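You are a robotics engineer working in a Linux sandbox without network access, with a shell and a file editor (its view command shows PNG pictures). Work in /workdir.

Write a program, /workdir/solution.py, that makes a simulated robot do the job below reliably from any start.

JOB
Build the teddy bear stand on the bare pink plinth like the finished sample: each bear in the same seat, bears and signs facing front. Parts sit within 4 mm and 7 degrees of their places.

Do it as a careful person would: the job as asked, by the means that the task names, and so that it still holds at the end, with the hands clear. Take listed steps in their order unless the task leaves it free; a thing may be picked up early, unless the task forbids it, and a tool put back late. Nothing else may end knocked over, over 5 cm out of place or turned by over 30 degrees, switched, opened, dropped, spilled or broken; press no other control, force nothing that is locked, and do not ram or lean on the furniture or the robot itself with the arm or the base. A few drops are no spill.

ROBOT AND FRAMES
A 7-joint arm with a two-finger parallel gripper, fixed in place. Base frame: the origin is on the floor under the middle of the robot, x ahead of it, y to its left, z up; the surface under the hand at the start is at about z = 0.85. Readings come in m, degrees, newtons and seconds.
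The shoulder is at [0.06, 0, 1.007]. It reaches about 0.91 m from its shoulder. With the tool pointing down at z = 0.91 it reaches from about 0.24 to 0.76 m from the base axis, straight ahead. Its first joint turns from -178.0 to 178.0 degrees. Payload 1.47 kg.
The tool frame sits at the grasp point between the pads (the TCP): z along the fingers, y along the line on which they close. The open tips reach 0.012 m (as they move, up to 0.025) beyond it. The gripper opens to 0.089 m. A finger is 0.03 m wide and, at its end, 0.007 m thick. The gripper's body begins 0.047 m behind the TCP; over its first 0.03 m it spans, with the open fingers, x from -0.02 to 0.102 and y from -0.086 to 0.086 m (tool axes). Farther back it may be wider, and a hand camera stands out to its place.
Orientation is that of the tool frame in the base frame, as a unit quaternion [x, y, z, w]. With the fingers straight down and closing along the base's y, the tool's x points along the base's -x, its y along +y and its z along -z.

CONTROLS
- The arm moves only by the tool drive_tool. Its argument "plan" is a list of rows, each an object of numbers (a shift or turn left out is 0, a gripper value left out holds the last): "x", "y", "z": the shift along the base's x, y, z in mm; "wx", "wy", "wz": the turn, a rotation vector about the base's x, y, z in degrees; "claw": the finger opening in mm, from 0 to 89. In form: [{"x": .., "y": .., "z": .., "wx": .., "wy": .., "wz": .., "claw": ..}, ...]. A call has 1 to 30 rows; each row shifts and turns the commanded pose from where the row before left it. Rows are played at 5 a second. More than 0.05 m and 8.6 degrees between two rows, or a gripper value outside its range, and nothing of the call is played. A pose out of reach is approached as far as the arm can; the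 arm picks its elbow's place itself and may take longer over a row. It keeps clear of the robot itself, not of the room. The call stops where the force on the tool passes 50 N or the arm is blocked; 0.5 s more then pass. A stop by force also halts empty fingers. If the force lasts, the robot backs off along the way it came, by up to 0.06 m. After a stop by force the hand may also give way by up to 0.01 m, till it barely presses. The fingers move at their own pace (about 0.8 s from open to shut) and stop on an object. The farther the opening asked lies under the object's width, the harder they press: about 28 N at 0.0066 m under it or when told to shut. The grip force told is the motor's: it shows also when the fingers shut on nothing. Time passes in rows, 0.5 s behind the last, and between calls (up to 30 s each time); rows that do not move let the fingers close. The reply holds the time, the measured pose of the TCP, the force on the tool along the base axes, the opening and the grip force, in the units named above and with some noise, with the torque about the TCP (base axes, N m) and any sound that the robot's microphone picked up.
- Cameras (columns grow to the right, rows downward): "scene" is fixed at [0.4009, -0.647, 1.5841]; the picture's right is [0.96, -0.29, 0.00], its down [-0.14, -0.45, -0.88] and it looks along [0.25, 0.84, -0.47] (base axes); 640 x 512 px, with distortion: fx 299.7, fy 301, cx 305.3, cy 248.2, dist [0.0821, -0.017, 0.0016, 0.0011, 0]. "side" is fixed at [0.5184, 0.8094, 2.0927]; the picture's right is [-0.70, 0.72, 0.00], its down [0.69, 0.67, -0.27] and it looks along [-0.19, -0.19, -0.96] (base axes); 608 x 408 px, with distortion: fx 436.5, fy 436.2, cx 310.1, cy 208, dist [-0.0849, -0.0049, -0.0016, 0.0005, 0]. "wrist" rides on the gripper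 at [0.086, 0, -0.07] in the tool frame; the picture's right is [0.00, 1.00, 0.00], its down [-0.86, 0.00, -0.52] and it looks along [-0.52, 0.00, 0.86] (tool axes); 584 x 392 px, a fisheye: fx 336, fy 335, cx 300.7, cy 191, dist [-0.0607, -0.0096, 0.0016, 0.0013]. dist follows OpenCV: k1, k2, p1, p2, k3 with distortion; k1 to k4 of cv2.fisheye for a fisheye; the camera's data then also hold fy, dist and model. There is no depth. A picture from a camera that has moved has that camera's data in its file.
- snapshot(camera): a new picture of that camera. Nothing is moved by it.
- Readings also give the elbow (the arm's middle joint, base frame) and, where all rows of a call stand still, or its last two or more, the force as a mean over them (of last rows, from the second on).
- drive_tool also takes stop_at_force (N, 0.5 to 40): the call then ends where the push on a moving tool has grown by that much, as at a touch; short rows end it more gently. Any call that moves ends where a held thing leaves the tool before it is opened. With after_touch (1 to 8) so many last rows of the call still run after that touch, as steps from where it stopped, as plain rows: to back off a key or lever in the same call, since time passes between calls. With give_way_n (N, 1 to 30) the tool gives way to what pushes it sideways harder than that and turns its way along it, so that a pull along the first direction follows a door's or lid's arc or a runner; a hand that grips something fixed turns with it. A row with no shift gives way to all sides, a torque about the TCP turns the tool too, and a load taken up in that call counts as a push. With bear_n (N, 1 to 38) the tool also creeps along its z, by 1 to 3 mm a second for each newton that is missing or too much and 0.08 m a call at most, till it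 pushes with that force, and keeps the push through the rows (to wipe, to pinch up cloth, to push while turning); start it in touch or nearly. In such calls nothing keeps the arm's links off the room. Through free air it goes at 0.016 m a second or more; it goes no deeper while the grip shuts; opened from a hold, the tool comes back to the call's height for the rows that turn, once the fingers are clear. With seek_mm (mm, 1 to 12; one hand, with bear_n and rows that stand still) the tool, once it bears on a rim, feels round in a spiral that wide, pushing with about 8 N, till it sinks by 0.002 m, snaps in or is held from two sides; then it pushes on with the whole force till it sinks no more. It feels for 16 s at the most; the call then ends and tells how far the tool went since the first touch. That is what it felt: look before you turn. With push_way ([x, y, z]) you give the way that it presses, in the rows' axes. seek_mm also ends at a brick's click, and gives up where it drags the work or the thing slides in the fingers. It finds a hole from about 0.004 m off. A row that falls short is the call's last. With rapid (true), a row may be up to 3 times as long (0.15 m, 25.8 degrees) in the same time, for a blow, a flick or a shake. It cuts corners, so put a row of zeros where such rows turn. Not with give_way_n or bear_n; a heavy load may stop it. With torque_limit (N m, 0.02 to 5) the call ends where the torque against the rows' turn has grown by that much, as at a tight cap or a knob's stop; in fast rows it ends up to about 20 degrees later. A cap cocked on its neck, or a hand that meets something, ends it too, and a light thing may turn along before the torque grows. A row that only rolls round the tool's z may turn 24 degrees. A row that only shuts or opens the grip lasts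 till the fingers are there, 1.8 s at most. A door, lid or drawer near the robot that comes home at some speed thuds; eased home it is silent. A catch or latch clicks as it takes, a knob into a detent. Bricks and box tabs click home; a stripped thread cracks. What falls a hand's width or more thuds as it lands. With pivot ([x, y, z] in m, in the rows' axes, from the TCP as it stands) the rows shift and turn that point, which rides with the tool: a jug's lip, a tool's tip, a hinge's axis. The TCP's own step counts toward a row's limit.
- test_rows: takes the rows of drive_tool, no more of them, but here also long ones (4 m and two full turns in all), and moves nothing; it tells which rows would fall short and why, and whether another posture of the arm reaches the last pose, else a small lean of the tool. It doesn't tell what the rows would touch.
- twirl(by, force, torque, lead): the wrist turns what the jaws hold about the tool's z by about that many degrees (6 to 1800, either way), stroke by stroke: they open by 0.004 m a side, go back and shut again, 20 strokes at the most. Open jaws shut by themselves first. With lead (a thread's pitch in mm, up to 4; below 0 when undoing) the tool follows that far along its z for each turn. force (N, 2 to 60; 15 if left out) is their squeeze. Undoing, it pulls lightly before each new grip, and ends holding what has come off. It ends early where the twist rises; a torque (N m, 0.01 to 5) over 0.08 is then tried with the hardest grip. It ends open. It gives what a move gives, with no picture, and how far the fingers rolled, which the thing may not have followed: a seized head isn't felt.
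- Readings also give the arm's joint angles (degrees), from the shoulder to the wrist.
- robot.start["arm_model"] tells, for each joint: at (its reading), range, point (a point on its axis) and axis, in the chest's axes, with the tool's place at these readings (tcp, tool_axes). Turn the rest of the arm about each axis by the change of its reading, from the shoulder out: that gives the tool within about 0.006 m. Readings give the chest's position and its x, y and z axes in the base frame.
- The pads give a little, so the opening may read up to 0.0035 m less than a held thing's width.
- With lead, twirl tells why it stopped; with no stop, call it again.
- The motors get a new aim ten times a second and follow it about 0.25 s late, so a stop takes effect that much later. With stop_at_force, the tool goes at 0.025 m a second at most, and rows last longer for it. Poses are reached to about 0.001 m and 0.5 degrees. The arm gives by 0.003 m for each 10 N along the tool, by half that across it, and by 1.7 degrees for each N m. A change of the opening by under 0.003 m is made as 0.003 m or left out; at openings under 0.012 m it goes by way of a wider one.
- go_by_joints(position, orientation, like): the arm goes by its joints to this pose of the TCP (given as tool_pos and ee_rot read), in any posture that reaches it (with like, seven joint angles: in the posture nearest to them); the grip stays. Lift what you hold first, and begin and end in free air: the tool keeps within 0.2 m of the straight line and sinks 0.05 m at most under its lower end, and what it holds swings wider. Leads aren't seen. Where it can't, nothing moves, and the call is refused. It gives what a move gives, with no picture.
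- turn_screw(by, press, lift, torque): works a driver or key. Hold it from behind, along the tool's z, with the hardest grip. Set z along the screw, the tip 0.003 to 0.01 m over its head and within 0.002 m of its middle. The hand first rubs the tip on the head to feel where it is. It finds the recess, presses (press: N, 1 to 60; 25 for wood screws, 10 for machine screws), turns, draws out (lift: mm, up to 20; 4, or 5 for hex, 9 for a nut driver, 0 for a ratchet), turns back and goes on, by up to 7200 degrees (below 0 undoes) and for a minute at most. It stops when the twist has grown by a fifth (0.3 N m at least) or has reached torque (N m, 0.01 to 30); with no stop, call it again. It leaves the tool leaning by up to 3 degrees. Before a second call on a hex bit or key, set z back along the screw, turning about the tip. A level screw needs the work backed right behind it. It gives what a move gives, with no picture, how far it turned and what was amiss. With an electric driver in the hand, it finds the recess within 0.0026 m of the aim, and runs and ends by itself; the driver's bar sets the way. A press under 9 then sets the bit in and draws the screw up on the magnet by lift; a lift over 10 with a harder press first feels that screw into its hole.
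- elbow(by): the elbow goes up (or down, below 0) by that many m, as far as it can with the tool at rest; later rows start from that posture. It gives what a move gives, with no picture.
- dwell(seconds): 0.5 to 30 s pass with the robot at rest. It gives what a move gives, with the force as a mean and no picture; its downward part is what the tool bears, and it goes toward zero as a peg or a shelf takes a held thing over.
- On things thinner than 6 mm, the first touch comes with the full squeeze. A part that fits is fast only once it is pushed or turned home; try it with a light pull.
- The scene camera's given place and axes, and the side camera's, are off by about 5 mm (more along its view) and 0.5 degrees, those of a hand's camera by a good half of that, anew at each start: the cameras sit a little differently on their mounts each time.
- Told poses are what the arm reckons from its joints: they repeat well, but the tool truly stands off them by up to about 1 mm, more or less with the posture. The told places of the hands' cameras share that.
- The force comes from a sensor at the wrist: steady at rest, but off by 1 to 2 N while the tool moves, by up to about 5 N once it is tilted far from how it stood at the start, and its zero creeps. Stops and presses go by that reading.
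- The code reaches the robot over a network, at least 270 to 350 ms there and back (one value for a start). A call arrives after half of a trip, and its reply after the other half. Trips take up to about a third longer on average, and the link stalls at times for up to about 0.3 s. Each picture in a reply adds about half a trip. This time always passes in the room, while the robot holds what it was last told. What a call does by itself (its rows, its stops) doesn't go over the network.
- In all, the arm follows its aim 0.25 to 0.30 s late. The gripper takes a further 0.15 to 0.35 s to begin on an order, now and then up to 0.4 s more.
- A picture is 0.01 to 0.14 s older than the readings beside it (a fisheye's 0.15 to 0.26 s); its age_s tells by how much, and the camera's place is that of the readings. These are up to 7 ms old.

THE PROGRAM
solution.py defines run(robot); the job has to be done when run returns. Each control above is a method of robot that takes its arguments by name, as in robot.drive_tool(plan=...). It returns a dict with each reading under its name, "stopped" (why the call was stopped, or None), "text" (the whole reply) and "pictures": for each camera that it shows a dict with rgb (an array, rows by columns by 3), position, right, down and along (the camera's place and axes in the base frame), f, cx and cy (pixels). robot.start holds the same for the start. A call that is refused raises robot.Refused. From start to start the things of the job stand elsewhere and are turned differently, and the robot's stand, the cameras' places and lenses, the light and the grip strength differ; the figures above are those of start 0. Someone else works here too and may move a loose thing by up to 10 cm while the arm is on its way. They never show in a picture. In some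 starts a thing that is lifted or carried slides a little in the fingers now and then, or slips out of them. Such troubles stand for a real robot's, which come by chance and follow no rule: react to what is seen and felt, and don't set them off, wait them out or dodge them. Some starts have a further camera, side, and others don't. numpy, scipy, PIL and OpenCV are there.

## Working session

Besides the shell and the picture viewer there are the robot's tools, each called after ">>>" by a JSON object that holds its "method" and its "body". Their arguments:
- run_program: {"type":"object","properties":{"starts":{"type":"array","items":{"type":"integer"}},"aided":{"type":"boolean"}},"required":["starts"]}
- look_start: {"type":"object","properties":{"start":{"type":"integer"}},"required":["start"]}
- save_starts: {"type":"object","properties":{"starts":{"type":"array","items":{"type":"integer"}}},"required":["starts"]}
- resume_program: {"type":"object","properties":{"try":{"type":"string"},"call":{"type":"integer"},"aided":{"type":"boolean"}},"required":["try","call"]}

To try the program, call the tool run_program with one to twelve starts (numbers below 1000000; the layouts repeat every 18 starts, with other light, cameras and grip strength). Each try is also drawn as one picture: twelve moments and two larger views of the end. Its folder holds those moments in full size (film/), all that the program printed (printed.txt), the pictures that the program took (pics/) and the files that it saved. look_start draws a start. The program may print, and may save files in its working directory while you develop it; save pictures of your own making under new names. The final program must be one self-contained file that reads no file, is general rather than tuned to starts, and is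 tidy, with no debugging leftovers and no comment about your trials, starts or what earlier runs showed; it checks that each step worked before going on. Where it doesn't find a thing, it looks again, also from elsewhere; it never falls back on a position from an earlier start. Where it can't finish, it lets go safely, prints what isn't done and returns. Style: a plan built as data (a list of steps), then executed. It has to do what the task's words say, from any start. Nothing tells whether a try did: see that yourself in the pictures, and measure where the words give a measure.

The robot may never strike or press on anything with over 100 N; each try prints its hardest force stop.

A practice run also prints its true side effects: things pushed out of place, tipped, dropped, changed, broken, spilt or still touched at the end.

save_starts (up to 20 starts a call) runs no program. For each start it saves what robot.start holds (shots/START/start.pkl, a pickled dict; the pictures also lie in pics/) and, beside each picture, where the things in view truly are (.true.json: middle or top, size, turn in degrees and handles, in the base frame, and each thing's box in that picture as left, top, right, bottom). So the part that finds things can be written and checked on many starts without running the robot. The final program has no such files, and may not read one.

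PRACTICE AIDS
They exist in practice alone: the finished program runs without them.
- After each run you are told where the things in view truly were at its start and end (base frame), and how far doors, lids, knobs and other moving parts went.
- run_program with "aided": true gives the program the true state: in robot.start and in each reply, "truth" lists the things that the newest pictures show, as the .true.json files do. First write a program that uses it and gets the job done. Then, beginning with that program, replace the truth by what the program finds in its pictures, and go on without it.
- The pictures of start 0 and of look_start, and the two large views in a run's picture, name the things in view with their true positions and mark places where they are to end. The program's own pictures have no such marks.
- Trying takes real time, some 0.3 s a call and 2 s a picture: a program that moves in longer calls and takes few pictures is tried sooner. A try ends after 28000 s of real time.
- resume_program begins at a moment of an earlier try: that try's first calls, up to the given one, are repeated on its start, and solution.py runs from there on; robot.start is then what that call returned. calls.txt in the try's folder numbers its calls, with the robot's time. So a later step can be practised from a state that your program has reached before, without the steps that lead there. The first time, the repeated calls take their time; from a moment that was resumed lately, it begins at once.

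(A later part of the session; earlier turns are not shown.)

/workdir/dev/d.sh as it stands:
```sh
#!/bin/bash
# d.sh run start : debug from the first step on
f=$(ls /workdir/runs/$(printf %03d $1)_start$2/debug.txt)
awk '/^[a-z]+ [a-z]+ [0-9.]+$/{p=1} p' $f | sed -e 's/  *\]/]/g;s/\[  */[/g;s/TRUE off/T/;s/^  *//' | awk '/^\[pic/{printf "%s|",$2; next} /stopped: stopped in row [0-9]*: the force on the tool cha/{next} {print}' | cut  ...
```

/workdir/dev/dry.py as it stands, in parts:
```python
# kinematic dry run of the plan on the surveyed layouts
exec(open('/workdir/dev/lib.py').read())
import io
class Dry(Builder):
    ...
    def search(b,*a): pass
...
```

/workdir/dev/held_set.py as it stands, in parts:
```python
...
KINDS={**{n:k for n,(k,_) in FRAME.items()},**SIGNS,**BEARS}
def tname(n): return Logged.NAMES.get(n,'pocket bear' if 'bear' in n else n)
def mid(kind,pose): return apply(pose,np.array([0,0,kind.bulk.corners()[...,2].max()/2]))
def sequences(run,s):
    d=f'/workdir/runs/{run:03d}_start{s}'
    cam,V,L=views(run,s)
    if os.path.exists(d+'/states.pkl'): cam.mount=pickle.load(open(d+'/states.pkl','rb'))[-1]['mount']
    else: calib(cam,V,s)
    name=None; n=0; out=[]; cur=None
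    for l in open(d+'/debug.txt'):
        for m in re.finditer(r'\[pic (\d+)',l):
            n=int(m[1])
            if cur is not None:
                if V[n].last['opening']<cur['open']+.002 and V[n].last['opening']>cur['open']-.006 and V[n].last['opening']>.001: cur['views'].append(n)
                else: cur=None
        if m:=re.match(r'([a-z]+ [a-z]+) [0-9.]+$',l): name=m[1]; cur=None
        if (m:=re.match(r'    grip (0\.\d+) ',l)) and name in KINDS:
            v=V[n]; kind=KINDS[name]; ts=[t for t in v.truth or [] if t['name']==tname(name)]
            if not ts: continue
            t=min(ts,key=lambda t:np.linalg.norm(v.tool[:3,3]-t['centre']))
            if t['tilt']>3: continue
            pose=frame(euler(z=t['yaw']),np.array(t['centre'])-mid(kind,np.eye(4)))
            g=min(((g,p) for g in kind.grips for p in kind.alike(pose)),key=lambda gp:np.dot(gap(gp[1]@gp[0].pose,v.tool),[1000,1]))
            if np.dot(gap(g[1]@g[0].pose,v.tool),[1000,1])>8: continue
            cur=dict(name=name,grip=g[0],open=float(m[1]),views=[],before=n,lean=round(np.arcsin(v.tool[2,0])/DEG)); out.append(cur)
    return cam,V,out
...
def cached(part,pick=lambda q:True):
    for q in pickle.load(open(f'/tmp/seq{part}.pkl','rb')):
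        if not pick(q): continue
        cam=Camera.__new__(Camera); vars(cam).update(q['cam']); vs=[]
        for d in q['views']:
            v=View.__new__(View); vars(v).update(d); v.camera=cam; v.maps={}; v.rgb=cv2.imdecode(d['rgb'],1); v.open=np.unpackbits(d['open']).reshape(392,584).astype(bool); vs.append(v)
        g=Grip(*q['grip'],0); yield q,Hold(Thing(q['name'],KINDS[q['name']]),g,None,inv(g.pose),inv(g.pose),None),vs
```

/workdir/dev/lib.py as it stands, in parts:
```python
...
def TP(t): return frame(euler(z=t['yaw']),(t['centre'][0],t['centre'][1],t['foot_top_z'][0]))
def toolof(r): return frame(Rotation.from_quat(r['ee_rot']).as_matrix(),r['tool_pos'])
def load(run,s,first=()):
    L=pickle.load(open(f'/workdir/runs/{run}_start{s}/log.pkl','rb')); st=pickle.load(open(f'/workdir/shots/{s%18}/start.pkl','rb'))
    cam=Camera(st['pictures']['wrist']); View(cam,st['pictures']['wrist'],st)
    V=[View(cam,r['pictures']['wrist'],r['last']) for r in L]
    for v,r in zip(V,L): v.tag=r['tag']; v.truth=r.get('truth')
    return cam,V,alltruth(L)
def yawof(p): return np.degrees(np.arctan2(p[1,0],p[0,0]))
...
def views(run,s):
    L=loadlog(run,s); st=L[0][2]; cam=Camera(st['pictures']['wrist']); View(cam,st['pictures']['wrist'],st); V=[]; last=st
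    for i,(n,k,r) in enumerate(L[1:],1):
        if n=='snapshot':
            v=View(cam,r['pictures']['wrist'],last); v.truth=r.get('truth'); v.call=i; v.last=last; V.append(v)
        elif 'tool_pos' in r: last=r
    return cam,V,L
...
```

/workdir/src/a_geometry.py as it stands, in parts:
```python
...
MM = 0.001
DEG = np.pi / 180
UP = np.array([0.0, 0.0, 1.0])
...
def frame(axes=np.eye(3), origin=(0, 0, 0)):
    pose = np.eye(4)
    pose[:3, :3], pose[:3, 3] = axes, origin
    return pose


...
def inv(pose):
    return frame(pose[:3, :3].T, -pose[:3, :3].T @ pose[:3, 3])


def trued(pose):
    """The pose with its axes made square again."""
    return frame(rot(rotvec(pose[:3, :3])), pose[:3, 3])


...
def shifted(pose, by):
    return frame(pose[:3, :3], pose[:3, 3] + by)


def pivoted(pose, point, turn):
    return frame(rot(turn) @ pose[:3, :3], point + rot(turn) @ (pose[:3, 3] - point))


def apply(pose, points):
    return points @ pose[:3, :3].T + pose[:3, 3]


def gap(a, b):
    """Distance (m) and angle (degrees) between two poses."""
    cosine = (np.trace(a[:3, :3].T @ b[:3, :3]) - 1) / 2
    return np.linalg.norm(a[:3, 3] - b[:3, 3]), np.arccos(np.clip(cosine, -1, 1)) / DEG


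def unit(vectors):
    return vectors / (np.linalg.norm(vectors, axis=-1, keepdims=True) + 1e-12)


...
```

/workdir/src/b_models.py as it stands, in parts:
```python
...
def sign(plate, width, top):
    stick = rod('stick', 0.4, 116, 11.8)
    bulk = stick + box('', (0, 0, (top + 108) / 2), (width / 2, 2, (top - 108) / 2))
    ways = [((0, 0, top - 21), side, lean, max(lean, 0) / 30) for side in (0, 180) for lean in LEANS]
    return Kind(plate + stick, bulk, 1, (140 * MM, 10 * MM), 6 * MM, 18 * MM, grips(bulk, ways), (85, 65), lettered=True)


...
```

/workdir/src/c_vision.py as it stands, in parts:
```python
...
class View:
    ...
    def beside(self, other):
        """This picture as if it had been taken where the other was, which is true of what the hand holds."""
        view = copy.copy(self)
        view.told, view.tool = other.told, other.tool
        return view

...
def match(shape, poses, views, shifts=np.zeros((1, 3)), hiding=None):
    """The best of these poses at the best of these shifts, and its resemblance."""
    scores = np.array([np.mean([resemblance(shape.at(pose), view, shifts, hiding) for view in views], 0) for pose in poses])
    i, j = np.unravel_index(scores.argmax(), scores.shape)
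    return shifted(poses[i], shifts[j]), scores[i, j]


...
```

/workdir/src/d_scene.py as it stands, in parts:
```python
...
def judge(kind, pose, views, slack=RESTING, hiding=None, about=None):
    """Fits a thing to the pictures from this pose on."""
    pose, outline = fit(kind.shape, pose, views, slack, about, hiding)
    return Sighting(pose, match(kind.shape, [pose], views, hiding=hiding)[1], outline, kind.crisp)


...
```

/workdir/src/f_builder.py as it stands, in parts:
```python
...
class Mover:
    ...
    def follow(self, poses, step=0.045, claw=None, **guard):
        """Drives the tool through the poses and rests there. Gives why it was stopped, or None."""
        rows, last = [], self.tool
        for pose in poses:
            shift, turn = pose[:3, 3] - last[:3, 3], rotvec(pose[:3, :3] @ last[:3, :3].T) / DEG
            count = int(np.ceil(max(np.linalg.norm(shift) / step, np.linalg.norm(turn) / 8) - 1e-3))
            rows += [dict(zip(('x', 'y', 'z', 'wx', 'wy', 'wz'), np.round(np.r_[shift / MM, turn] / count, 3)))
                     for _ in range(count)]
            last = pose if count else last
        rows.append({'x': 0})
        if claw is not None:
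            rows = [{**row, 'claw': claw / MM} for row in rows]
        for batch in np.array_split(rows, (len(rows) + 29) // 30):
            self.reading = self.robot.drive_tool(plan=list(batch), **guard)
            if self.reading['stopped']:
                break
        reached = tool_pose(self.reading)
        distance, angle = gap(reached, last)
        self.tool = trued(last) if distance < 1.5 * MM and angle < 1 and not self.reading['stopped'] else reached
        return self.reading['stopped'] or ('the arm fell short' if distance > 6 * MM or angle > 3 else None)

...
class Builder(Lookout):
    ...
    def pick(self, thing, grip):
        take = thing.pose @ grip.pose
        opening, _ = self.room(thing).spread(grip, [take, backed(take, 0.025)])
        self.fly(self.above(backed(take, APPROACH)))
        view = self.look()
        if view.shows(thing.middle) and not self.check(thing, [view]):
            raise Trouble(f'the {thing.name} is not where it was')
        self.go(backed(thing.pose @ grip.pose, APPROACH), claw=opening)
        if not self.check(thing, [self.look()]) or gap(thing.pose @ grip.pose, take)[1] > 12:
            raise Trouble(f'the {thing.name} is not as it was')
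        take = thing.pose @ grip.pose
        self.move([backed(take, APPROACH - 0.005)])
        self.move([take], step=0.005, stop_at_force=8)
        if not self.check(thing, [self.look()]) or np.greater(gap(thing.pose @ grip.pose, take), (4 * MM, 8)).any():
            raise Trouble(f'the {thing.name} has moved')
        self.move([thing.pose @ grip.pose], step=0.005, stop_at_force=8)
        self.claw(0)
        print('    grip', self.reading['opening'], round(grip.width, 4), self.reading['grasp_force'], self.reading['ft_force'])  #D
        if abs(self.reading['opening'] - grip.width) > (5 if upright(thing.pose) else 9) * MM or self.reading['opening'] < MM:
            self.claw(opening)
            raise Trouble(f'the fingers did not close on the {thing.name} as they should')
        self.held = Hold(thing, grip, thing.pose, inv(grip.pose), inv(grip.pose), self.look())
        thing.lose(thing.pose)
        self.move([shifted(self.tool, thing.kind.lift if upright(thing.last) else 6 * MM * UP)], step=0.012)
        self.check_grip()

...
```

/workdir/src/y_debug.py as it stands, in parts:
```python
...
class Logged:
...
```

```bash
cd /workdir && export OMP_NUM_THREADS=1 OPENBLAS_NUM_THREADS=1 && cat > dev/slides.py <<'E'
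# true slides of held parts
exec(open('/workdir/dev/lib.py').read())
import re
def tname(n): return Logged.NAMES.get(n,'pocket bear' if 'bear' in n else n)
for d in sorted(d for r in sys.argv[1:] for d in glob.glob(f'/workdir/runs/{int(r):03d}_start*')):
    L=pickle.load(open(d+'/log.pkl','rb')); S=[]; last=L[0][2]
    for i,(n,k,r) in enumerate(L):
        if n=='snapshot': S.append((i,r.get('truth'),last))
        elif 'tool_pos' in r: last=r
    txt=open(d+'/debug.txt').read(); name=None; n=0
    for l in txt.split('\n'):
        for m in re.finditer(r'\[pic (\d+)',l): n=int(m[1])
        if m:=re.match(r'([a-z]+ [a-z]+) [0-9.]+$',l): name=m[1]
        if re.match(r'    grip (0\.\d+) ',l):
            c=next(i for i in range(S[n][0],len(L)) if L[i][0]=='drive_tool' and L[i][1]['plan']==[{'claw':0}]); T=toolof(L[c][2]); op=L[c][2]['opening']
            ts=[t for t in S[n][1] if t['name']==tname(name)]
            if not ts: continue
            t0=min(ts,key=lambda t:np.linalg.norm(T[:3,3]-t['centre'])); local=apply(inv(T),np.array(t0['centre'])); old=np.zeros(5)
            for j in range(n+1,min(n+7,len(S))):
                r=S[j][2]
                if r['grasp_force']<10 or r['opening']<.001: break
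                U=toolof(r); ts=[t for t in S[j][1] if t['name']==tname(name)]
                if not ts: break
                p=apply(U,local); t=min(ts,key=lambda t:np.linalg.norm(p-t['centre'])); D=(U@inv(T))[:3,:3]; e=D.T@(t['centre']-p)/MM
                x=unit(np.cross(T[:3,1],UP)); x*=np.sign(x@T[:3,0]); fl=t0['tilt']>20
                now=np.r_[e@x,e@T[:3,1],e[2],0 if fl else (t['yaw']-t0['yaw']-yawof(D)+180)%360-180,0 if fl else t['tilt']]
                if np.linalg.norm((now-old)[:3])>2.2 or np.abs(now-old)[3:].max()>2.5:
                    print(d.split('/')[-1][1:].replace('_start','/'),j,name,'lying'*fl,'lean',round(np.arcsin(T[2,0])/DEG),'xyz',now[:3].round(1),'yaw,tilt',now[3:].round(0),'open',round(op/MM,1),round(r['opening']/MM,1)); old=now
E
python dev/slides.py 25 26 27 28 30 31 32 33 | sed 's/  */ /g'
```

```text
25/0 94 red bear lying lean -24 xyz [ 3. -0. 0.2] yaw,tilt [0. 0.] open 43.6 43.6
25/0 142 heart sign lean 8 xyz [ 0.6 -0.8 0.7] yaw,tilt [-3. 0.] open 4.0 4.0
25/12 167 sale sign lean -24 xyz [-0.6 0.5 -3.9] yaw,tilt [0. 1.] open 4.0 4.0
25/7 77 yellow bear lying lean 8 xyz [-0.1 0.8 -6.8] yaw,tilt [0. 0.] open 43.2 43.2
25/7 83 yellow bear lying lean 32 xyz [-6.1 0.6 -0.3] yaw,tilt [0. 0.] open 43.5 43.5
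25/7 89 red bear lean 8 xyz [ 0.4 0.3 -0.5] yaw,tilt [5. 1.] open 43.2 42.9
25/7 153 sale sign lean 0 xyz [-0.4 0.8 0.2] yaw,tilt [-10. 47.] open 4.1 4.1
25/7 218 heart sign lean 0 xyz [-0. 0.3 0.1] yaw,tilt [-3. 1.] open 4.1 4.1
25/8 155 tall post lean 8 xyz [-0.6 0.9 -0.1] yaw,tilt [ 2. 18.] open 20.1 20.1
25/8 156 tall post lean 8 xyz [-0.1 0.2 -0.3] yaw,tilt [-0. 0.] open 20.1 20.1
27/0 119 brown bear lean 8 xyz [-0.2 2. -0.1] yaw,tilt [6. 1.] open 43.2 42.8
27/12 36 sale sign lean -24 xyz [ -0.2 -1. -34.2] yaw,tilt [-1. 0.] open 4.0 4.0
27/12 38 sale sign lean -24 xyz [ 2.5 -1.3 -34.5] yaw,tilt [-0. 0.] open 4.0 4.0
27/12 111 square step lean 32 xyz [ 0.3 1.2 -1.9] yaw,tilt [0. 2.] open 58.0 58.0
27/7 90 white bear lean 8 xyz [-0.1 -1.5 0.6] yaw,tilt [3. 2.] open 43.2 42.9
28/10 29 left post lean 8 xyz [-0.2 0.5 -3.2] yaw,tilt [0. 0.] open 20.0 20.0
28/10 112 long step lean 32 xyz [-1.6 0.1 16.5] yaw,tilt [ 0. 12.] open 58.1 58.1
28/10 113 long step lean 32 xyz [-0.7 -0.4 16. ] yaw,tilt [-0. 1.] open 58.1 58.1
28/10 141 long step lean 8 xyz [ 0. 0.9 17.8] yaw,tilt [-0. 9.] open 58.1 58.1
28/10 151 long step lean -32 xyz [-1. -0.4 -0.3] yaw,tilt [-18. 59.] open 58.1 58.1
28/10 152 long step lean -32 xyz [-0.3 0.1 0. ] yaw,tilt [-1. 0.] open 58.1 58.1
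28/10 283 heart sign lean 0 xyz [0.5 0.7 0.5] yaw,tilt [0. 4.] open 4.1 4.1
28/10 290 yellow bear lean 0 xyz [-0.4 -0.2 0.2] yaw,tilt [-6. 1.] open 43.2 42.9
28/10 373 tall post lean 24 xyz [ 0.7 -0.4 0.5] yaw,tilt [1. 4.] open 20.0 20.0
28/14 164 red bear lean 8 xyz [ 0.6 2.4 -0.5] yaw,tilt [-0. 0.] open 43.2 43.2
28/4 55 red bear lean 8 xyz [-0.6 -0.8 0.4] yaw,tilt [-4. 1.] open 43.1 42.8
28/4 160 pink bear lying lean 8 xyz [-2.7 0.4 -0.6] yaw,tilt [0. 0.] open 37.5 37.5
28/4 307 square step lean 32 xyz [-0.2 0.6 -3.6] yaw,tilt [-0. 2.] open 58.0 58.0
28/6 49 sale sign lean -8 xyz [-0.5 -0.3 -2.2] yaw,tilt [0. 0.] open 4.1 4.1
28/6 103 long step lean 32 xyz [-0.2 -0.2 -3.5] yaw,tilt [0. 0.] open 58.1 58.1
28/6 118 red bear lean 16 xyz [1.1 0.4 0.2] yaw,tilt [4. 6.] open 43.2 42.8
28/9 60 purple bear lean 8 xyz [-0.1 2.9 0.3] yaw,tilt [-1. 0.] open 43.2 43.2
28/9 105 pink bear lying lean 8 xyz [-0.6 -2.1 0.2] yaw,tilt [0. 0.] open 35.5 35.5
28/9 111 pink bear lying lean 48 xyz [ 3.3 -1. -0.1] yaw,tilt [0. 0.] open 36.0 36.0
28/9 117 pink bear lean 0 xyz [-0.1 2.5 -0.1] yaw,tilt [1. 0.] open 43.2 43.2
28/9 125 white bear lean 9 xyz [-0.1 2.2 -1.1] yaw,tilt [0. 0.] open 43.2 43.2
30/19 122 brown bear lean 8 xyz [-0.2 2.5 -0.1] yaw,tilt [-0. 0.] open 43.3 43.3
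30/20 141 square step lean 11 xyz [-0. -0.2 -6.3] yaw,tilt [-1. 0.] open 58.1 58.1
30/20 143 square step lean 11 xyz [ 0.3 -0.5 -5.5] yaw,tilt [-0. 5.] open 58.1 58.1
30/20 144 square step lean 11 xyz [ 0.6 0.1 -6.5] yaw,tilt [-1. 1.] open 58.1 58.1
30/20 163 yellow bear lying lean 58 xyz [1.9 0.9 0.5] yaw,tilt [0. 0.] open 42.9 42.9
30/29 132 pink bear lying lean 56 xyz [ 2.3 -0.3 0.2] yaw,tilt [0. 0.] open 34.6 34.6
30/33 71 right post lean 24 xyz [ 0. -1.1 -0.5] yaw,tilt [1. 3.] open 20.0 20.0
30/33 72 right post lean 24 xyz [-0. -1. -1.6] yaw,tilt [0. 0.] open 20.0 20.0
30/33 210 square step lean 24 xyz [-0.5 0.6 -6.7] yaw,tilt [-0. 5.] open 58.0 58.0
30/33 213 square step lean 24 xyz [-0.3 0.8 -7.7] yaw,tilt [-0. 1.] open 58.0 58.0
30/34 144 tall post lean 24 xyz [ 0. -0.5 0.4] yaw,tilt [1. 3.] open 19.8 19.8
30/35 53 yellow bear lean 8 xyz [ 0.1 -1.2 0.6] yaw,tilt [-5. 1.] open 43.2 42.8
30/35 84 white bear lying lean 63 xyz [4.1 1. 0.9] yaw,tilt [0. 0.] open 43.2 43.2
31/12 105 tall post lean 16 xyz [-0.2 2.1 0.7] yaw,tilt [-0. 0.] open 20.0 20.0
31/12 117 brown bear lean 8 xyz [-0. 0.2 0.2] yaw,tilt [-7. 1.] open 43.2 42.8
31/12 118 brown bear lean 8 xyz [ 0.2 -0.7 0.1] yaw,tilt [-11. 2.] open 43.2 42.3
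31/12 124 brown bear lean 8 xyz [0.8 1.3 1. ] yaw,tilt [6. 2.] open 43.2 42.8
31/12 133 brown bear lean 40 xyz [-0.3 0.5 0.1] yaw,tilt [5. 2.] open 43.2 43.2
31/33 40 sale sign lean -16 xyz [-0.5 0.1 -3.6] yaw,tilt [0. 0.] open 4.0 4.0
31/33 78 red bear lean 8 xyz [-0.1 -0.7 -0.3] yaw,tilt [-4. 1.] open 43.2 42.8
31/33 93 pink bear lean 8 xyz [ 0. -1. 0.8] yaw,tilt [4. 2.] open 43.2 42.8
31/4 103 white bear lying lean 56 xyz [ 2.2 -0.3 0. ] yaw,tilt [0. 0.] open 36.4 36.4
31/4 122 square step lean 8 xyz [-0.1 -0.1 -2.6] yaw,tilt [0. 0.] open 58.0 58.0
31/4 146 brown bear lean 8 xyz [ 0.4 -0. 0.6] yaw,tilt [5. 2.] open 43.1 42.8
31/6 28 left post lean 8 xyz [ 1.1 0.9 -2.4] yaw,tilt [0. 0.] open 20.1 20.1
31/6 83 pink bear lean 8 xyz [ 0.1 2. -1. ] yaw,tilt [0. 0.] open 43.2 43.2
31/6 99 tall post lean 16 xyz [0.3 0.5 0.7] yaw,tilt [0. 3.] open 20.1 20.1
31/7 118 purple bear lean 8 xyz [ 1.2 1.8 -0.4] yaw,tilt [0. 0.] open 43.2 43.2
31/7 146 square step lean 40 xyz [ 0.2 -0.1 -2.5] yaw,tilt [0. 0.] open 58.0 58.0
32/1 129 brown bear lying lean 56 xyz [3.4 1.6 0.4] yaw,tilt [0. 0.] open 37.3 37.3
32/10 79 right post lying lean -35 xyz [-1.2 -2.7 0.9] yaw,tilt [0. 0.] open 20.0 20.0
32/10 132 square step lean 7 xyz [-0.7 0.3 -5.5] yaw,tilt [-0. 1.] open 58.1 58.1
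32/10 140 brown bear lean 8 xyz [-1. 1.6 0.9] yaw,tilt [-1. 4.] open 43.2 42.9
32/10 154 right post lying lean -7 xyz [ 0.1 -0.3 -2.4] yaw,tilt [0. 0.] open 20.0 20.0
32/15 120 pink bear lying lean 0 xyz [2.3 0.8 0.2] yaw,tilt [0. 0.] open 65.9 65.9
32/2 211 square step lean 8 xyz [-1.4 1.8 -0.1] yaw,tilt [1. 0.] open 58.1 58.1
32/5 49 left post lean 40 xyz [0.1 0.8 0.1] yaw,tilt [0. 8.] open 20.0 20.0
32/9 93 red bear lying lean 0 xyz [ 1.8 2.3 -0.1] yaw,tilt [0. 0.] open 56.0 56.0
32/9 102 red bear lying lean 56 xyz [3.1 3.6 1. ] yaw,tilt [0. 0.] open 36.0 35.5
32/9 115 pink bear lean 16 xyz [ 0.6 2.3 -0.2] yaw,tilt [0. 0.] open 43.2 43.2
32/9 136 square step lean 32 xyz [ 1.1 2.1 -0.1] yaw,tilt [1. 0.] open 57.9 57.9
32/9 151 brown bear lean 8 xyz [0.5 2.2 0.2] yaw,tilt [0. 1.] open 43.2 43.2
33/37 62 yellow bear lean 8 xyz [-0.7 -0.3 0.2] yaw,tilt [-4. 1.] open 43.2 43.2
33/37 94 pink bear lean 0 xyz [ 1.7 -0.4 -0.9] yaw,tilt [1. 3.] open 43.2 43.2
33/38 41 heart sign lean 0 xyz [ 0.1 -0.6 -4.5] yaw,tilt [-1. 0.] open 4.1 4.1
33/38 159 red bear lean 24 xyz [-0.2 -1.4 -0.2] yaw,tilt [-6. 1.] open 43.2 42.8
33/38 176 white bear lean -7 xyz [ 0.1 -0.2 -0.1] yaw,tilt [5. 1.] open 43.2 42.8
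33/39 62 long step lean 8 xyz [0.1 2.2 0.6] yaw,tilt [-1. 0.] open 57.9 57.9
33/39 71 yellow bear lean 8 xyz [1.1 2. 0. ] yaw,tilt [0. 0.] open 43.2 43.2
33/39 87 purple bear lean 16 xyz [ 0.6 2.2 -0. ] yaw,tilt [-1. 0.] open 43.2 43.2
33/39 96 pink bear lean 8 xyz [ 0.2 2.5 -0.2] yaw,tilt [-1. 0.] open 43.2 43.2
33/39 125 square step lean 8 xyz [0.5 2.2 0. ] yaw,tilt [0. 0.] open 57.9 57.9
33/40 42 long step lean -8 xyz [-0. 1.9 -5.7] yaw,tilt [-0. 0.] open 58.1 58.1
33/40 81 pink bear lean 8 xyz [-0.5 2.2 -0. ] yaw,tilt [-1. 0.] open 43.2 43.2
33/40 105 square step lean 8 xyz [-0. 2.2 -0. ] yaw,tilt [0. 0.] open 58.1 58.1
33/40 129 brown bear lean 8 xyz [ 0.2 2.2 -0. ] yaw,tilt [-1. 0.] open 43.2 43.2
33/42 121 red bear lying lean 57 xyz [1.6 1.5 0. ] yaw,tilt [0. 0.] open 42.4 42.4
33/42 129 red bear lean 8 xyz [-0.1 1.6 -0.1] yaw,tilt [-4. 1.] open 43.2 42.8
33/42 144 pink bear lean 8 xyz [-0.5 2.2 0. ] yaw,tilt [0. 0.] open 43.2 43.2
33/42 145 pink bear lean 8 xyz [-0.1 2.7 0.4] yaw,tilt [6. 1.] open 43.2 42.8
33/42 169 tall post lean 16 xyz [ 1.1 0.8 -33.2] yaw,tilt [-1. 1.] open 20.0 12.0
33/42 179 square step lean 32 xyz [ 0. 2.2 -0. ] yaw,tilt [0. 0.] open 58.0 58.0
33/42 187 square step lean 8 xyz [-0.4 1.1 -3.4] yaw,tilt [-0. 1.] open 58.0 58.0
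33/46 36 sale sign lean 8 xyz [ 1.5 -1.7 -0.1] yaw,tilt [-0. 0.] open 3.9 3.9
33/46 44 right post lean 16 xyz [1.9 0.9 0.9] yaw,tilt [0. 0.] open 19.9 19.9
33/46 86 pink bear lean 8 xyz [1. 2. 0.2] yaw,tilt [-0. 0.] open 43.3 43.3
```

```bash
cd /workdir && for s in 36 37 38 39 40 41 42 43 44 45 46 47; do sh dev/d.sh 33 $s | python -c "
import sys,re
for l in sys.stdin:
    m=re.search(r'same \[ *(-?\d+) +(-?\d+)\] ([0-9.]+)',l)
    if m and (max(abs(int(m[1])),abs(int(m[2])))>1 or float(m[3])<.3): print($s,re.sub(' +',' ',l.strip())[:130])"; done
```

```text
37 53|same [-8 -3] 0.43 held1 0.33 0.17 | 0.40 0.90 [pic 54 call 157]
37 63|same [2 0] 0.53 held1 0.45 0.43 | 0.53 0.42 [0.3 0.9 0.2] [-0.3 -0.1 0.] T [1.2 -0.3 -0.1] yaw 4.0 tilt 1
37 64|same [2 0] 0.47 held1 0.41 0.35 | 0.47 0.41 [0.4 0.9 0.2] [-0.3 -0.1 0.1] T [1.9 0.1 -0.5] yaw 3.9 tilt 1
37 94|same [-5 -3] 0.39 held1 0.59 0.83 | 0.60 0.92 [3.1 0.3 -0.3] [-0.1 0.4 0.] T [1.1 0.4 -0.] yaw -0.0 tilt 3
37 95|same [-5 -3] 0.36 held1 0.52 0.68 | 0.56 0.73 [3.1 0.3 -0.3] [-0.1 0.5 0.] T [1.6 0.4 -0.2] yaw -0.1 tilt 3
37 96|same [-5 -3] 0.36 held1 0.58 0.70 | 0.58 0.76 [3. 0.4 -0.4] [-0.1 0.6 0.] T [1.3 0.6 0.1] yaw -0.1 tilt 3
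37 102|same [-2 1] 0.41 held1 0.27 0.87 | 0.28 0.88 [0.5 0.5 -0.4] [-0.1 0.4 0.] T [0.5 0. -0.7] yaw 0.1 tilt 0
37 103|same [-2 1] 0.39 held1 0.23 0.86 | 0.28 0.87 [0.6 0.5 -0.6] [-0.2 0.5 0.1] T [0.7 -0.8 -0.2] yaw 0.0 tilt 0
37 104|same [-2 1] 0.39 held1 0.23 0.84 | 0.23 0.86 [0.6 0.5 -0.7] [-0.2 0.5 0.1] T [0.8 -0.2 -0.8] yaw -0.0 tilt 0
38 41|same [-8 0] 0.8 held1 0.21 0.81 | 0.24 0.82 [-1.2 -0.3 -0.] [0.2 -0.2 0.] T [-0.5 -1.9 4.8] yaw 0.4 tilt 0
38 42|same [-8 0] 0.77 held1 0.26 0.80 | 0.29 0.84 [0.2 -0.4 0.] [0.2 0. 0.] T [-1. -0. 4.5] yaw 0.4 tilt 0
38 43|same [-8 0] 0.83 held1 0.25 0.79 | 0.24 0.80 [0.3 -0.4 0.] [0.2 -0. 0.] T [-1.1 0.6 4.7] yaw 0.4 tilt 0
38 159|same [4 -3] 0.45 held1 0.58 0.52 | 0.60 0.71 [pic 160 call 484]
39 41|same [-3 0] 0.61 held1 0.21 0.82 | 0.19 0.87 [-2.1 1.1 -0.1] [-0. -0.4 0.2] T [1. -0.9 0.7] yaw -0.2 tilt 0
40 42|same [-8 1] 0.39 held1 0.33 0.11 | 0.39 0.97 [pic 43 call 129]
42 129|same [2 -1] 0.58 held1 0.59 0.67 | 0.56 0.69 [-0.3 1.1 -0.1] [-0.3 0.1 -0.1] T [1.5 -0.4 -0.3] yaw 4.7 tilt 1
42 130|same [2 -1] 0.5 held1 0.55 0.44 | 0.63 0.54 [-0.4 1.2 -0.2] [-0.4 0.2 -0.1] T [1.7 -0.7 -0.2] yaw 4.7 tilt 1
42 131|same [2 -1] 0.46 held1 0.47 0.40 | 0.47 0.49 [-0.4 1.2 -0.2] [-0.4 0.2 -0.1] T [1.8 -0.8 -0.4] yaw 4.8 tilt 1
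42 145|same [3 1] 0.39 held1 0.50 0.67 | 0.54 0.82 [0.6 0.4 -0.2] [-0.1 0.2 0.] T [0.4 0.5 -0.2] yaw -6.5 tilt 1
42 146|same [3 1] 0.38 held1 0.42 0.66 | 0.48 0.73 [0.5 0.4 -0.3] [-0.1 0.2 0.1] T [0.8 0.8 -0.6] yaw -6.6 tilt 1
42 147|same [3 1] 0.4 held1 0.42 0.58 | 0.51 0.73 [0.5 0.4 -0.4] [-0.1 0.3 0.1] T [0.8 0.7 0.] yaw -6.6 tilt 1
42 169|same [-4 0] 0.14 held1 0.09 0.57 | 0.14 0.59 [-1.3 0.5 0.1] [-0. -0.3 0.] T [-1.7 -2.5 33.1] yaw 0.5 tilt 1
42 170|same [4 0] 0.15 held1 0.11 0.63 | 0.12 0.66 [3.8 -0.8 0.] [-0.1 0.6 -0.2] T [2.2 2.9 34.7] yaw 0.6 tilt 1
42 171|same [-8 0] 0.19 held1 0.12 0.66 | 0.38 0.66 [-0.9 0.7 0.1] [0.1 -0.2 0.1] T [-2. -3.5 33.] yaw -0.5 tilt 2
42 172|same [4 1] 0.13 held1 0.08 0.56 | 0.10 0.64 [-1.5 0.9 0.1] [0. -0.2 0.1] T [-1.8 -2.5 32.6] yaw -0.5 tilt 0
42 187|same [-6 0] 0.58 held1 0.61 0.51 | 0.66 0.92 [pic 188 call 566]
47 83|same [-3 2] 0.37 held1 0.31 0.90 | 0.32 0.91 [0.1 -0. -0.2] [0.1 0.1 -0.1] T [-0.1 -0.2 -0.3] yaw -1.2 tilt 1
47 84|same [-5 5] 0.34 held1 0.32 0.83 | 0.31 0.84 [0.1 0. -0.3] [0.1 0.1 -0.2] T [0. -0.3 -0.3] yaw -1.1 tilt 1
47 85|same [-6 4] 0.37 held1 0.29 0.85 | 0.28 0.86 [0.2 0. -0.3] [0.1 0.1 -0.3] T [0.1 -0.1 0.3] yaw -1.1 tilt 1
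```

```bash
cd /workdir && export OMP_NUM_THREADS=1 OPENBLAS_NUM_THREADS=1 && cat > /tmp/h7.py <<'E'
exec(open('/workdir/dev/held_set.py').read())
C=[(27,12,36),(30,20,141),(30,33,210),(32,10,132),(28,6,103),(28,4,307),(31,33,40),(25,12,167),(25,7,89),(27,0,119),(28,10,290),(28,4,55),(30,35,53),(31,12,117),(31,12,124),(31,4,146),(28,6,118),(32,10,140),(28,10,29),(31,4,122),(31,6,28),(31,33,93),(27,7,90),
(33,37,53),(33,37,63),(33,37,94),(33,38,41),(33,38,159),(33,38,176),(33,40,42),(33,42,129),(33,42,145),(33,42,169),(33,42,187),(33,37,102),(33,39,41),(33,47,83),(32,5,45),(32,1,109),(30,33,40),(31,7,139),(27,12,106)]
out=[]
for (run,s),grp in itertools.groupby(sorted(C),key=lambda c:c[:2]):
    cam,V,seqs=sequences(run,s)
    for c in grp:
        q=[q for q in seqs if c[2] in q['views']]
        if not q: print('none',c); continue
        q=q[0]; i=q['views'].index(c[2]); ns=[q['before']]+q['views'][i:i+3]; vs=[V[n] for n in ns]
        out.append(dict(id=c,name=q['name'],lean=q['lean'],grip=(q['grip'].pose,q['grip'].width),ns=ns,cam=vars(cam),
          views=[{**{k:x for k,x in vars(v).items() if k not in('camera','maps','last','rgb','open')},'rgb':cv2.imencode('.png',v.rgb)[1],'open':np.packbits(v.open)} for v in vs]))
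pickle.dump(out,open('/tmp/seqS.pkl','wb'))
E
python /tmp/h7.py; cat > /tmp/h8.py <<'E'
exec(open('/workdir/dev/held_set.py').read())
def full(name,pose,v):
    ts=[t for t in v.truth or [] if t['name']==tname(name)]; k=KINDS[name]; c=mid(k,pose); t=min(ts,key=lambda t:np.linalg.norm(c-t['centre'])); e=(c-t['centre'])/MM; sy=360/k.sides
    return '%4.1f %5.1f y%5.1f t%4.1f'%(np.hypot(*e[:2]),e[2],(yawof(pose)-t['yaw']+sy/2)%sy-sy/2,np.arccos(min(1,pose[2,2]))/DEG-t['tilt'])
def slid(self,views):
    kind,tool,pads=self.thing.kind,views[0].tool,self.pads(views[0]); views=[v.beside(views[0]) for v in views]
    pose,about=tool@self.pose,frame(np.array([np.cross(pads[:3,1],UP),pads[:3,1],UP]).T,pads[:3,3]); about=trued(about)
    slack=np.array([1*MM,1*MM,3*MM,1*DEG,2*DEG,(0.5 if kind.sunk else 5)*DEG])
    S=[]
    for drop in np.r_[0:9:3,9:45:5]*MM:
        poses=[pivoted(shifted(pose,-drop*UP),pads[:3,3],a*DEG*pads[:3,1]) for a in (0,-8,8,-16,16)]
        sc=[match(kind.shape,[p],views)[1]-abs(a)*.01 for p,a in zip(poses,(0,-8,8,-16,16))]
        S.append(judge(kind,poses[np.argmax(sc)],views,slack,about=about))
    cost=lambda s:s.merit-.003*gap(s.pose,pose)[0]/MM-.004*gap(s.pose,pose)[1]
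    return max(S,key=cost),judge(kind,pose,views,self.FIRM,about=pads)
for q,h,vs in cached('S'):
    v=vs[1]; t=time.time(); s,old=slid(h,[v]); 
    print(q['id'],q['name'].ljust(11),'old %.2f %.2f'%(old.colour,old.outline),full(q['name'],old.pose,v),'| new %.2f %.2f'%(s.colour,s.outline),full(q['name'],s.pose,v))
E
python /tmp/h8.py
```

```text
none (33, 42, 169)
(25, 7, 89) red bear    old 0.61 0.36  0.1  -0.6 y -5.4 t-0.7 | new 0.55 0.48  0.9   0.6 y  0.6 t-0.3
(25, 12, 167) sale sign   old 0.26 0.91  1.4   1.4 y  0.2 t-0.9 | new 0.28 0.96  2.6  -1.2 y  0.2 t-0.9
(27, 0, 119) brown bear  old 0.64 0.55  0.8  -0.3 y -5.8 t-0.9 | new 0.57 0.69  0.3   0.2 y -0.8 t-0.2
(27, 7, 90) white bear  old 0.55 0.69  0.7  -1.3 y -3.2 t-1.5 | new 0.49 0.88  0.7  -0.3 y  0.7 t-0.9
(27, 12, 36) sale sign   old 0.08 0.68  1.6  33.4 y  0.5 t 0.1 | new 0.36 0.83  1.2   2.3 y  0.5 t 0.4
(27, 12, 106) tall post   old 0.55 0.71  1.9   0.9 y  0.4 t 0.4 | new 0.58 0.90  3.3 -10.5 y  0.4 t 1.7
(28, 4, 55) red bear    old 0.64 0.65  0.6  -0.6 y  5.4 t-0.8 | new 0.59 0.75  0.6  -0.5 y  0.2 t-0.4
(28, 4, 307) square step old 0.52 0.60  1.0   2.8 y  0.0 t-1.7 | new 0.55 0.92  1.2  -0.0 y  0.0 t-1.1
(28, 6, 103) long step   old 0.51 0.49  3.2   2.6 y -0.6 t 0.5 | new 0.51 0.96  1.4  -0.8 y -0.4 t 0.3
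(28, 6, 118) red bear    old 0.48 0.50  1.8  -0.5 y -4.4 t-5.6 | new 0.51 0.51  2.1  -1.4 y -4.9 t-5.0
(28, 10, 29) left post   old 0.32 0.90  0.6   2.3 y  0.1 t 0.8 | new 0.32 0.89  0.5   1.2 y  0.1 t 0.5
(28, 10, 290) yellow bear old 0.52 0.64  1.3  -0.5 y  5.0 t-0.7 | new 0.54 0.75  1.0  -1.1 y  0.9 t 0.4
(30, 20, 141) square step old 0.58 0.44  2.6   6.7 y  0.0 t 0.0 | new 0.64 0.87  0.3   0.3 y -0.1 t 0.3
(30, 33, 40) sale sign   old -0.01 0.53  1.2   0.3 y -0.2 t 0.3 | new 0.01 0.53  1.2   1.0 y -0.2 t 0.4
(30, 33, 210) square step old 0.57 0.51  0.7   7.6 y  0.8 t-4.4 | new 0.61 0.73  0.7   2.0 y  0.7 t-3.4
(30, 35, 53) yellow bear old 0.48 0.31  0.6  -0.6 y  4.7 t-0.7 | new 0.45 0.42  0.3  -0.3 y -0.1 t-0.3
(31, 4, 122) square step old 0.60 0.58  0.3   2.5 y -0.2 t 0.4 | new 0.66 0.93  1.5  -0.9 y -0.1 t 0.5
(31, 4, 146) brown bear  old 0.65 0.67  1.1  -0.6 y -5.5 t-1.3 | new 0.60 0.74  0.8  -0.6 y -1.2 t-0.7
(31, 6, 28) left post   old 0.32 0.80  0.3   2.4 y  0.1 t 0.5 | new 0.33 0.91  1.7  -0.4 y  0.0 t 0.5
(31, 7, 139) tall post   old 0.54 0.80  0.7   0.2 y -0.1 t 0.4 | new 0.57 0.91  1.3  -2.3 y -0.1 t 0.5
(31, 12, 117) brown bear  old 0.61 0.63  0.3  -1.1 y  7.5 t-0.7 | new 0.62 0.62  0.4  -3.0 y  5.1 t 0.0
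(31, 12, 124) brown bear  old 0.63 0.59  1.2  -1.7 y -5.9 t-1.9 | new 0.65 0.62  1.6  -3.7 y -3.4 t-1.8
(31, 33, 40) sale sign   old 0.15 0.89  2.6   4.2 y  0.2 t 0.4 | new 0.15 0.91  2.0   3.2 y  0.2 t 0.4
(31, 33, 93) pink bear   old 0.50 0.68  1.1  -1.0 y -4.3 t-1.5 | new 0.51 0.88  0.7   0.8 y  0.8 t-0.5
(32, 1, 109) sale sign   old 0.07 0.58  0.8   0.1 y  0.2 t 0.4 | new 0.13 0.68  2.6  -6.8 y  0.2 t 2.0
(32, 5, 45) left post   old 0.21 0.60  3.7  -1.2 y  0.5 t 0.5 | new 0.30 1.00  2.9  -4.1 y  0.4 t 1.5
(32, 10, 132) square step old 0.54 0.16  2.8   4.6 y  0.2 t-0.6 | new 0.70 0.87  1.2  -0.3 y  0.1 t-0.2
(32, 10, 140) brown bear  old 0.61 0.40  1.1  -1.6 y  1.2 t-3.8 | new 0.61 0.39  0.5  -1.5 y  1.7 t-3.6
(33, 37, 53) long step   old 0.33 0.37  1.0   6.3 y -0.0 t-0.8 | new 0.40 0.91  1.4   0.4 y -0.1 t-0.2
(33, 37, 63) yellow bear old 0.45 0.39  1.4   0.0 y  4.1 t-0.8 | new 0.53 0.49  0.7   0.9 y -0.5 t-0.1
(33, 37, 94) pink bear   old 0.59 0.85  1.2  -0.0 y -0.1 t-2.5 | new 0.61 0.93  0.5   0.1 y -0.6 t 1.0
(33, 37, 102) white bear  old 0.26 0.87  0.4  -0.7 y  0.1 t 0.5 | new 0.27 0.87  0.6  -0.3 y -0.2 t 0.8
(33, 38, 41) heart sign  old 0.17 0.82  1.9   4.8 y  0.4 t 0.4 | new 0.23 0.85  1.5   2.9 y  0.4 t 1.2
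(33, 38, 159) red bear    old 0.58 0.53  1.2   0.9 y  6.1 t-0.8 | new 0.59 0.75  0.9   1.2 y -0.0 t 0.2
(33, 38, 176) white bear  old 0.24 0.76  0.2   0.3 y -5.3 t-0.7 | new 0.22 0.83  0.5   0.8 y  0.1 t-0.6
(33, 39, 41) heart sign  old 0.22 0.82  1.3   0.7 y -0.3 t 0.3 | new 0.24 0.84  0.2   1.9 y -0.1 t 1.2
(33, 40, 42) long step   old 0.33 0.09  0.4   6.4 y -0.5 t 0.2 | new 0.39 0.95  1.4   0.8 y -0.3 t 0.1
(33, 42, 129) red bear    old 0.56 0.69  1.5  -0.3 y  4.7 t-0.4 | new 0.56 0.74  1.4   0.3 y  1.4 t 0.2
(33, 42, 145) pink bear   old 0.48 0.69  0.7  -0.2 y -6.5 t-0.5 | new 0.49 0.90  0.9   1.3 y -0.8 t 0.0
(33, 42, 187) square step old 0.60 0.52  1.0   3.8 y -0.2 t-0.5 | new 0.64 0.92  0.7   0.3 y -0.3 t-0.4
(33, 47, 83) white bear  old 0.31 0.89  0.2  -0.4 y -1.3 t-0.7 | new 0.33 0.89  0.2  -0.1 y -0.6 t-0.7
```

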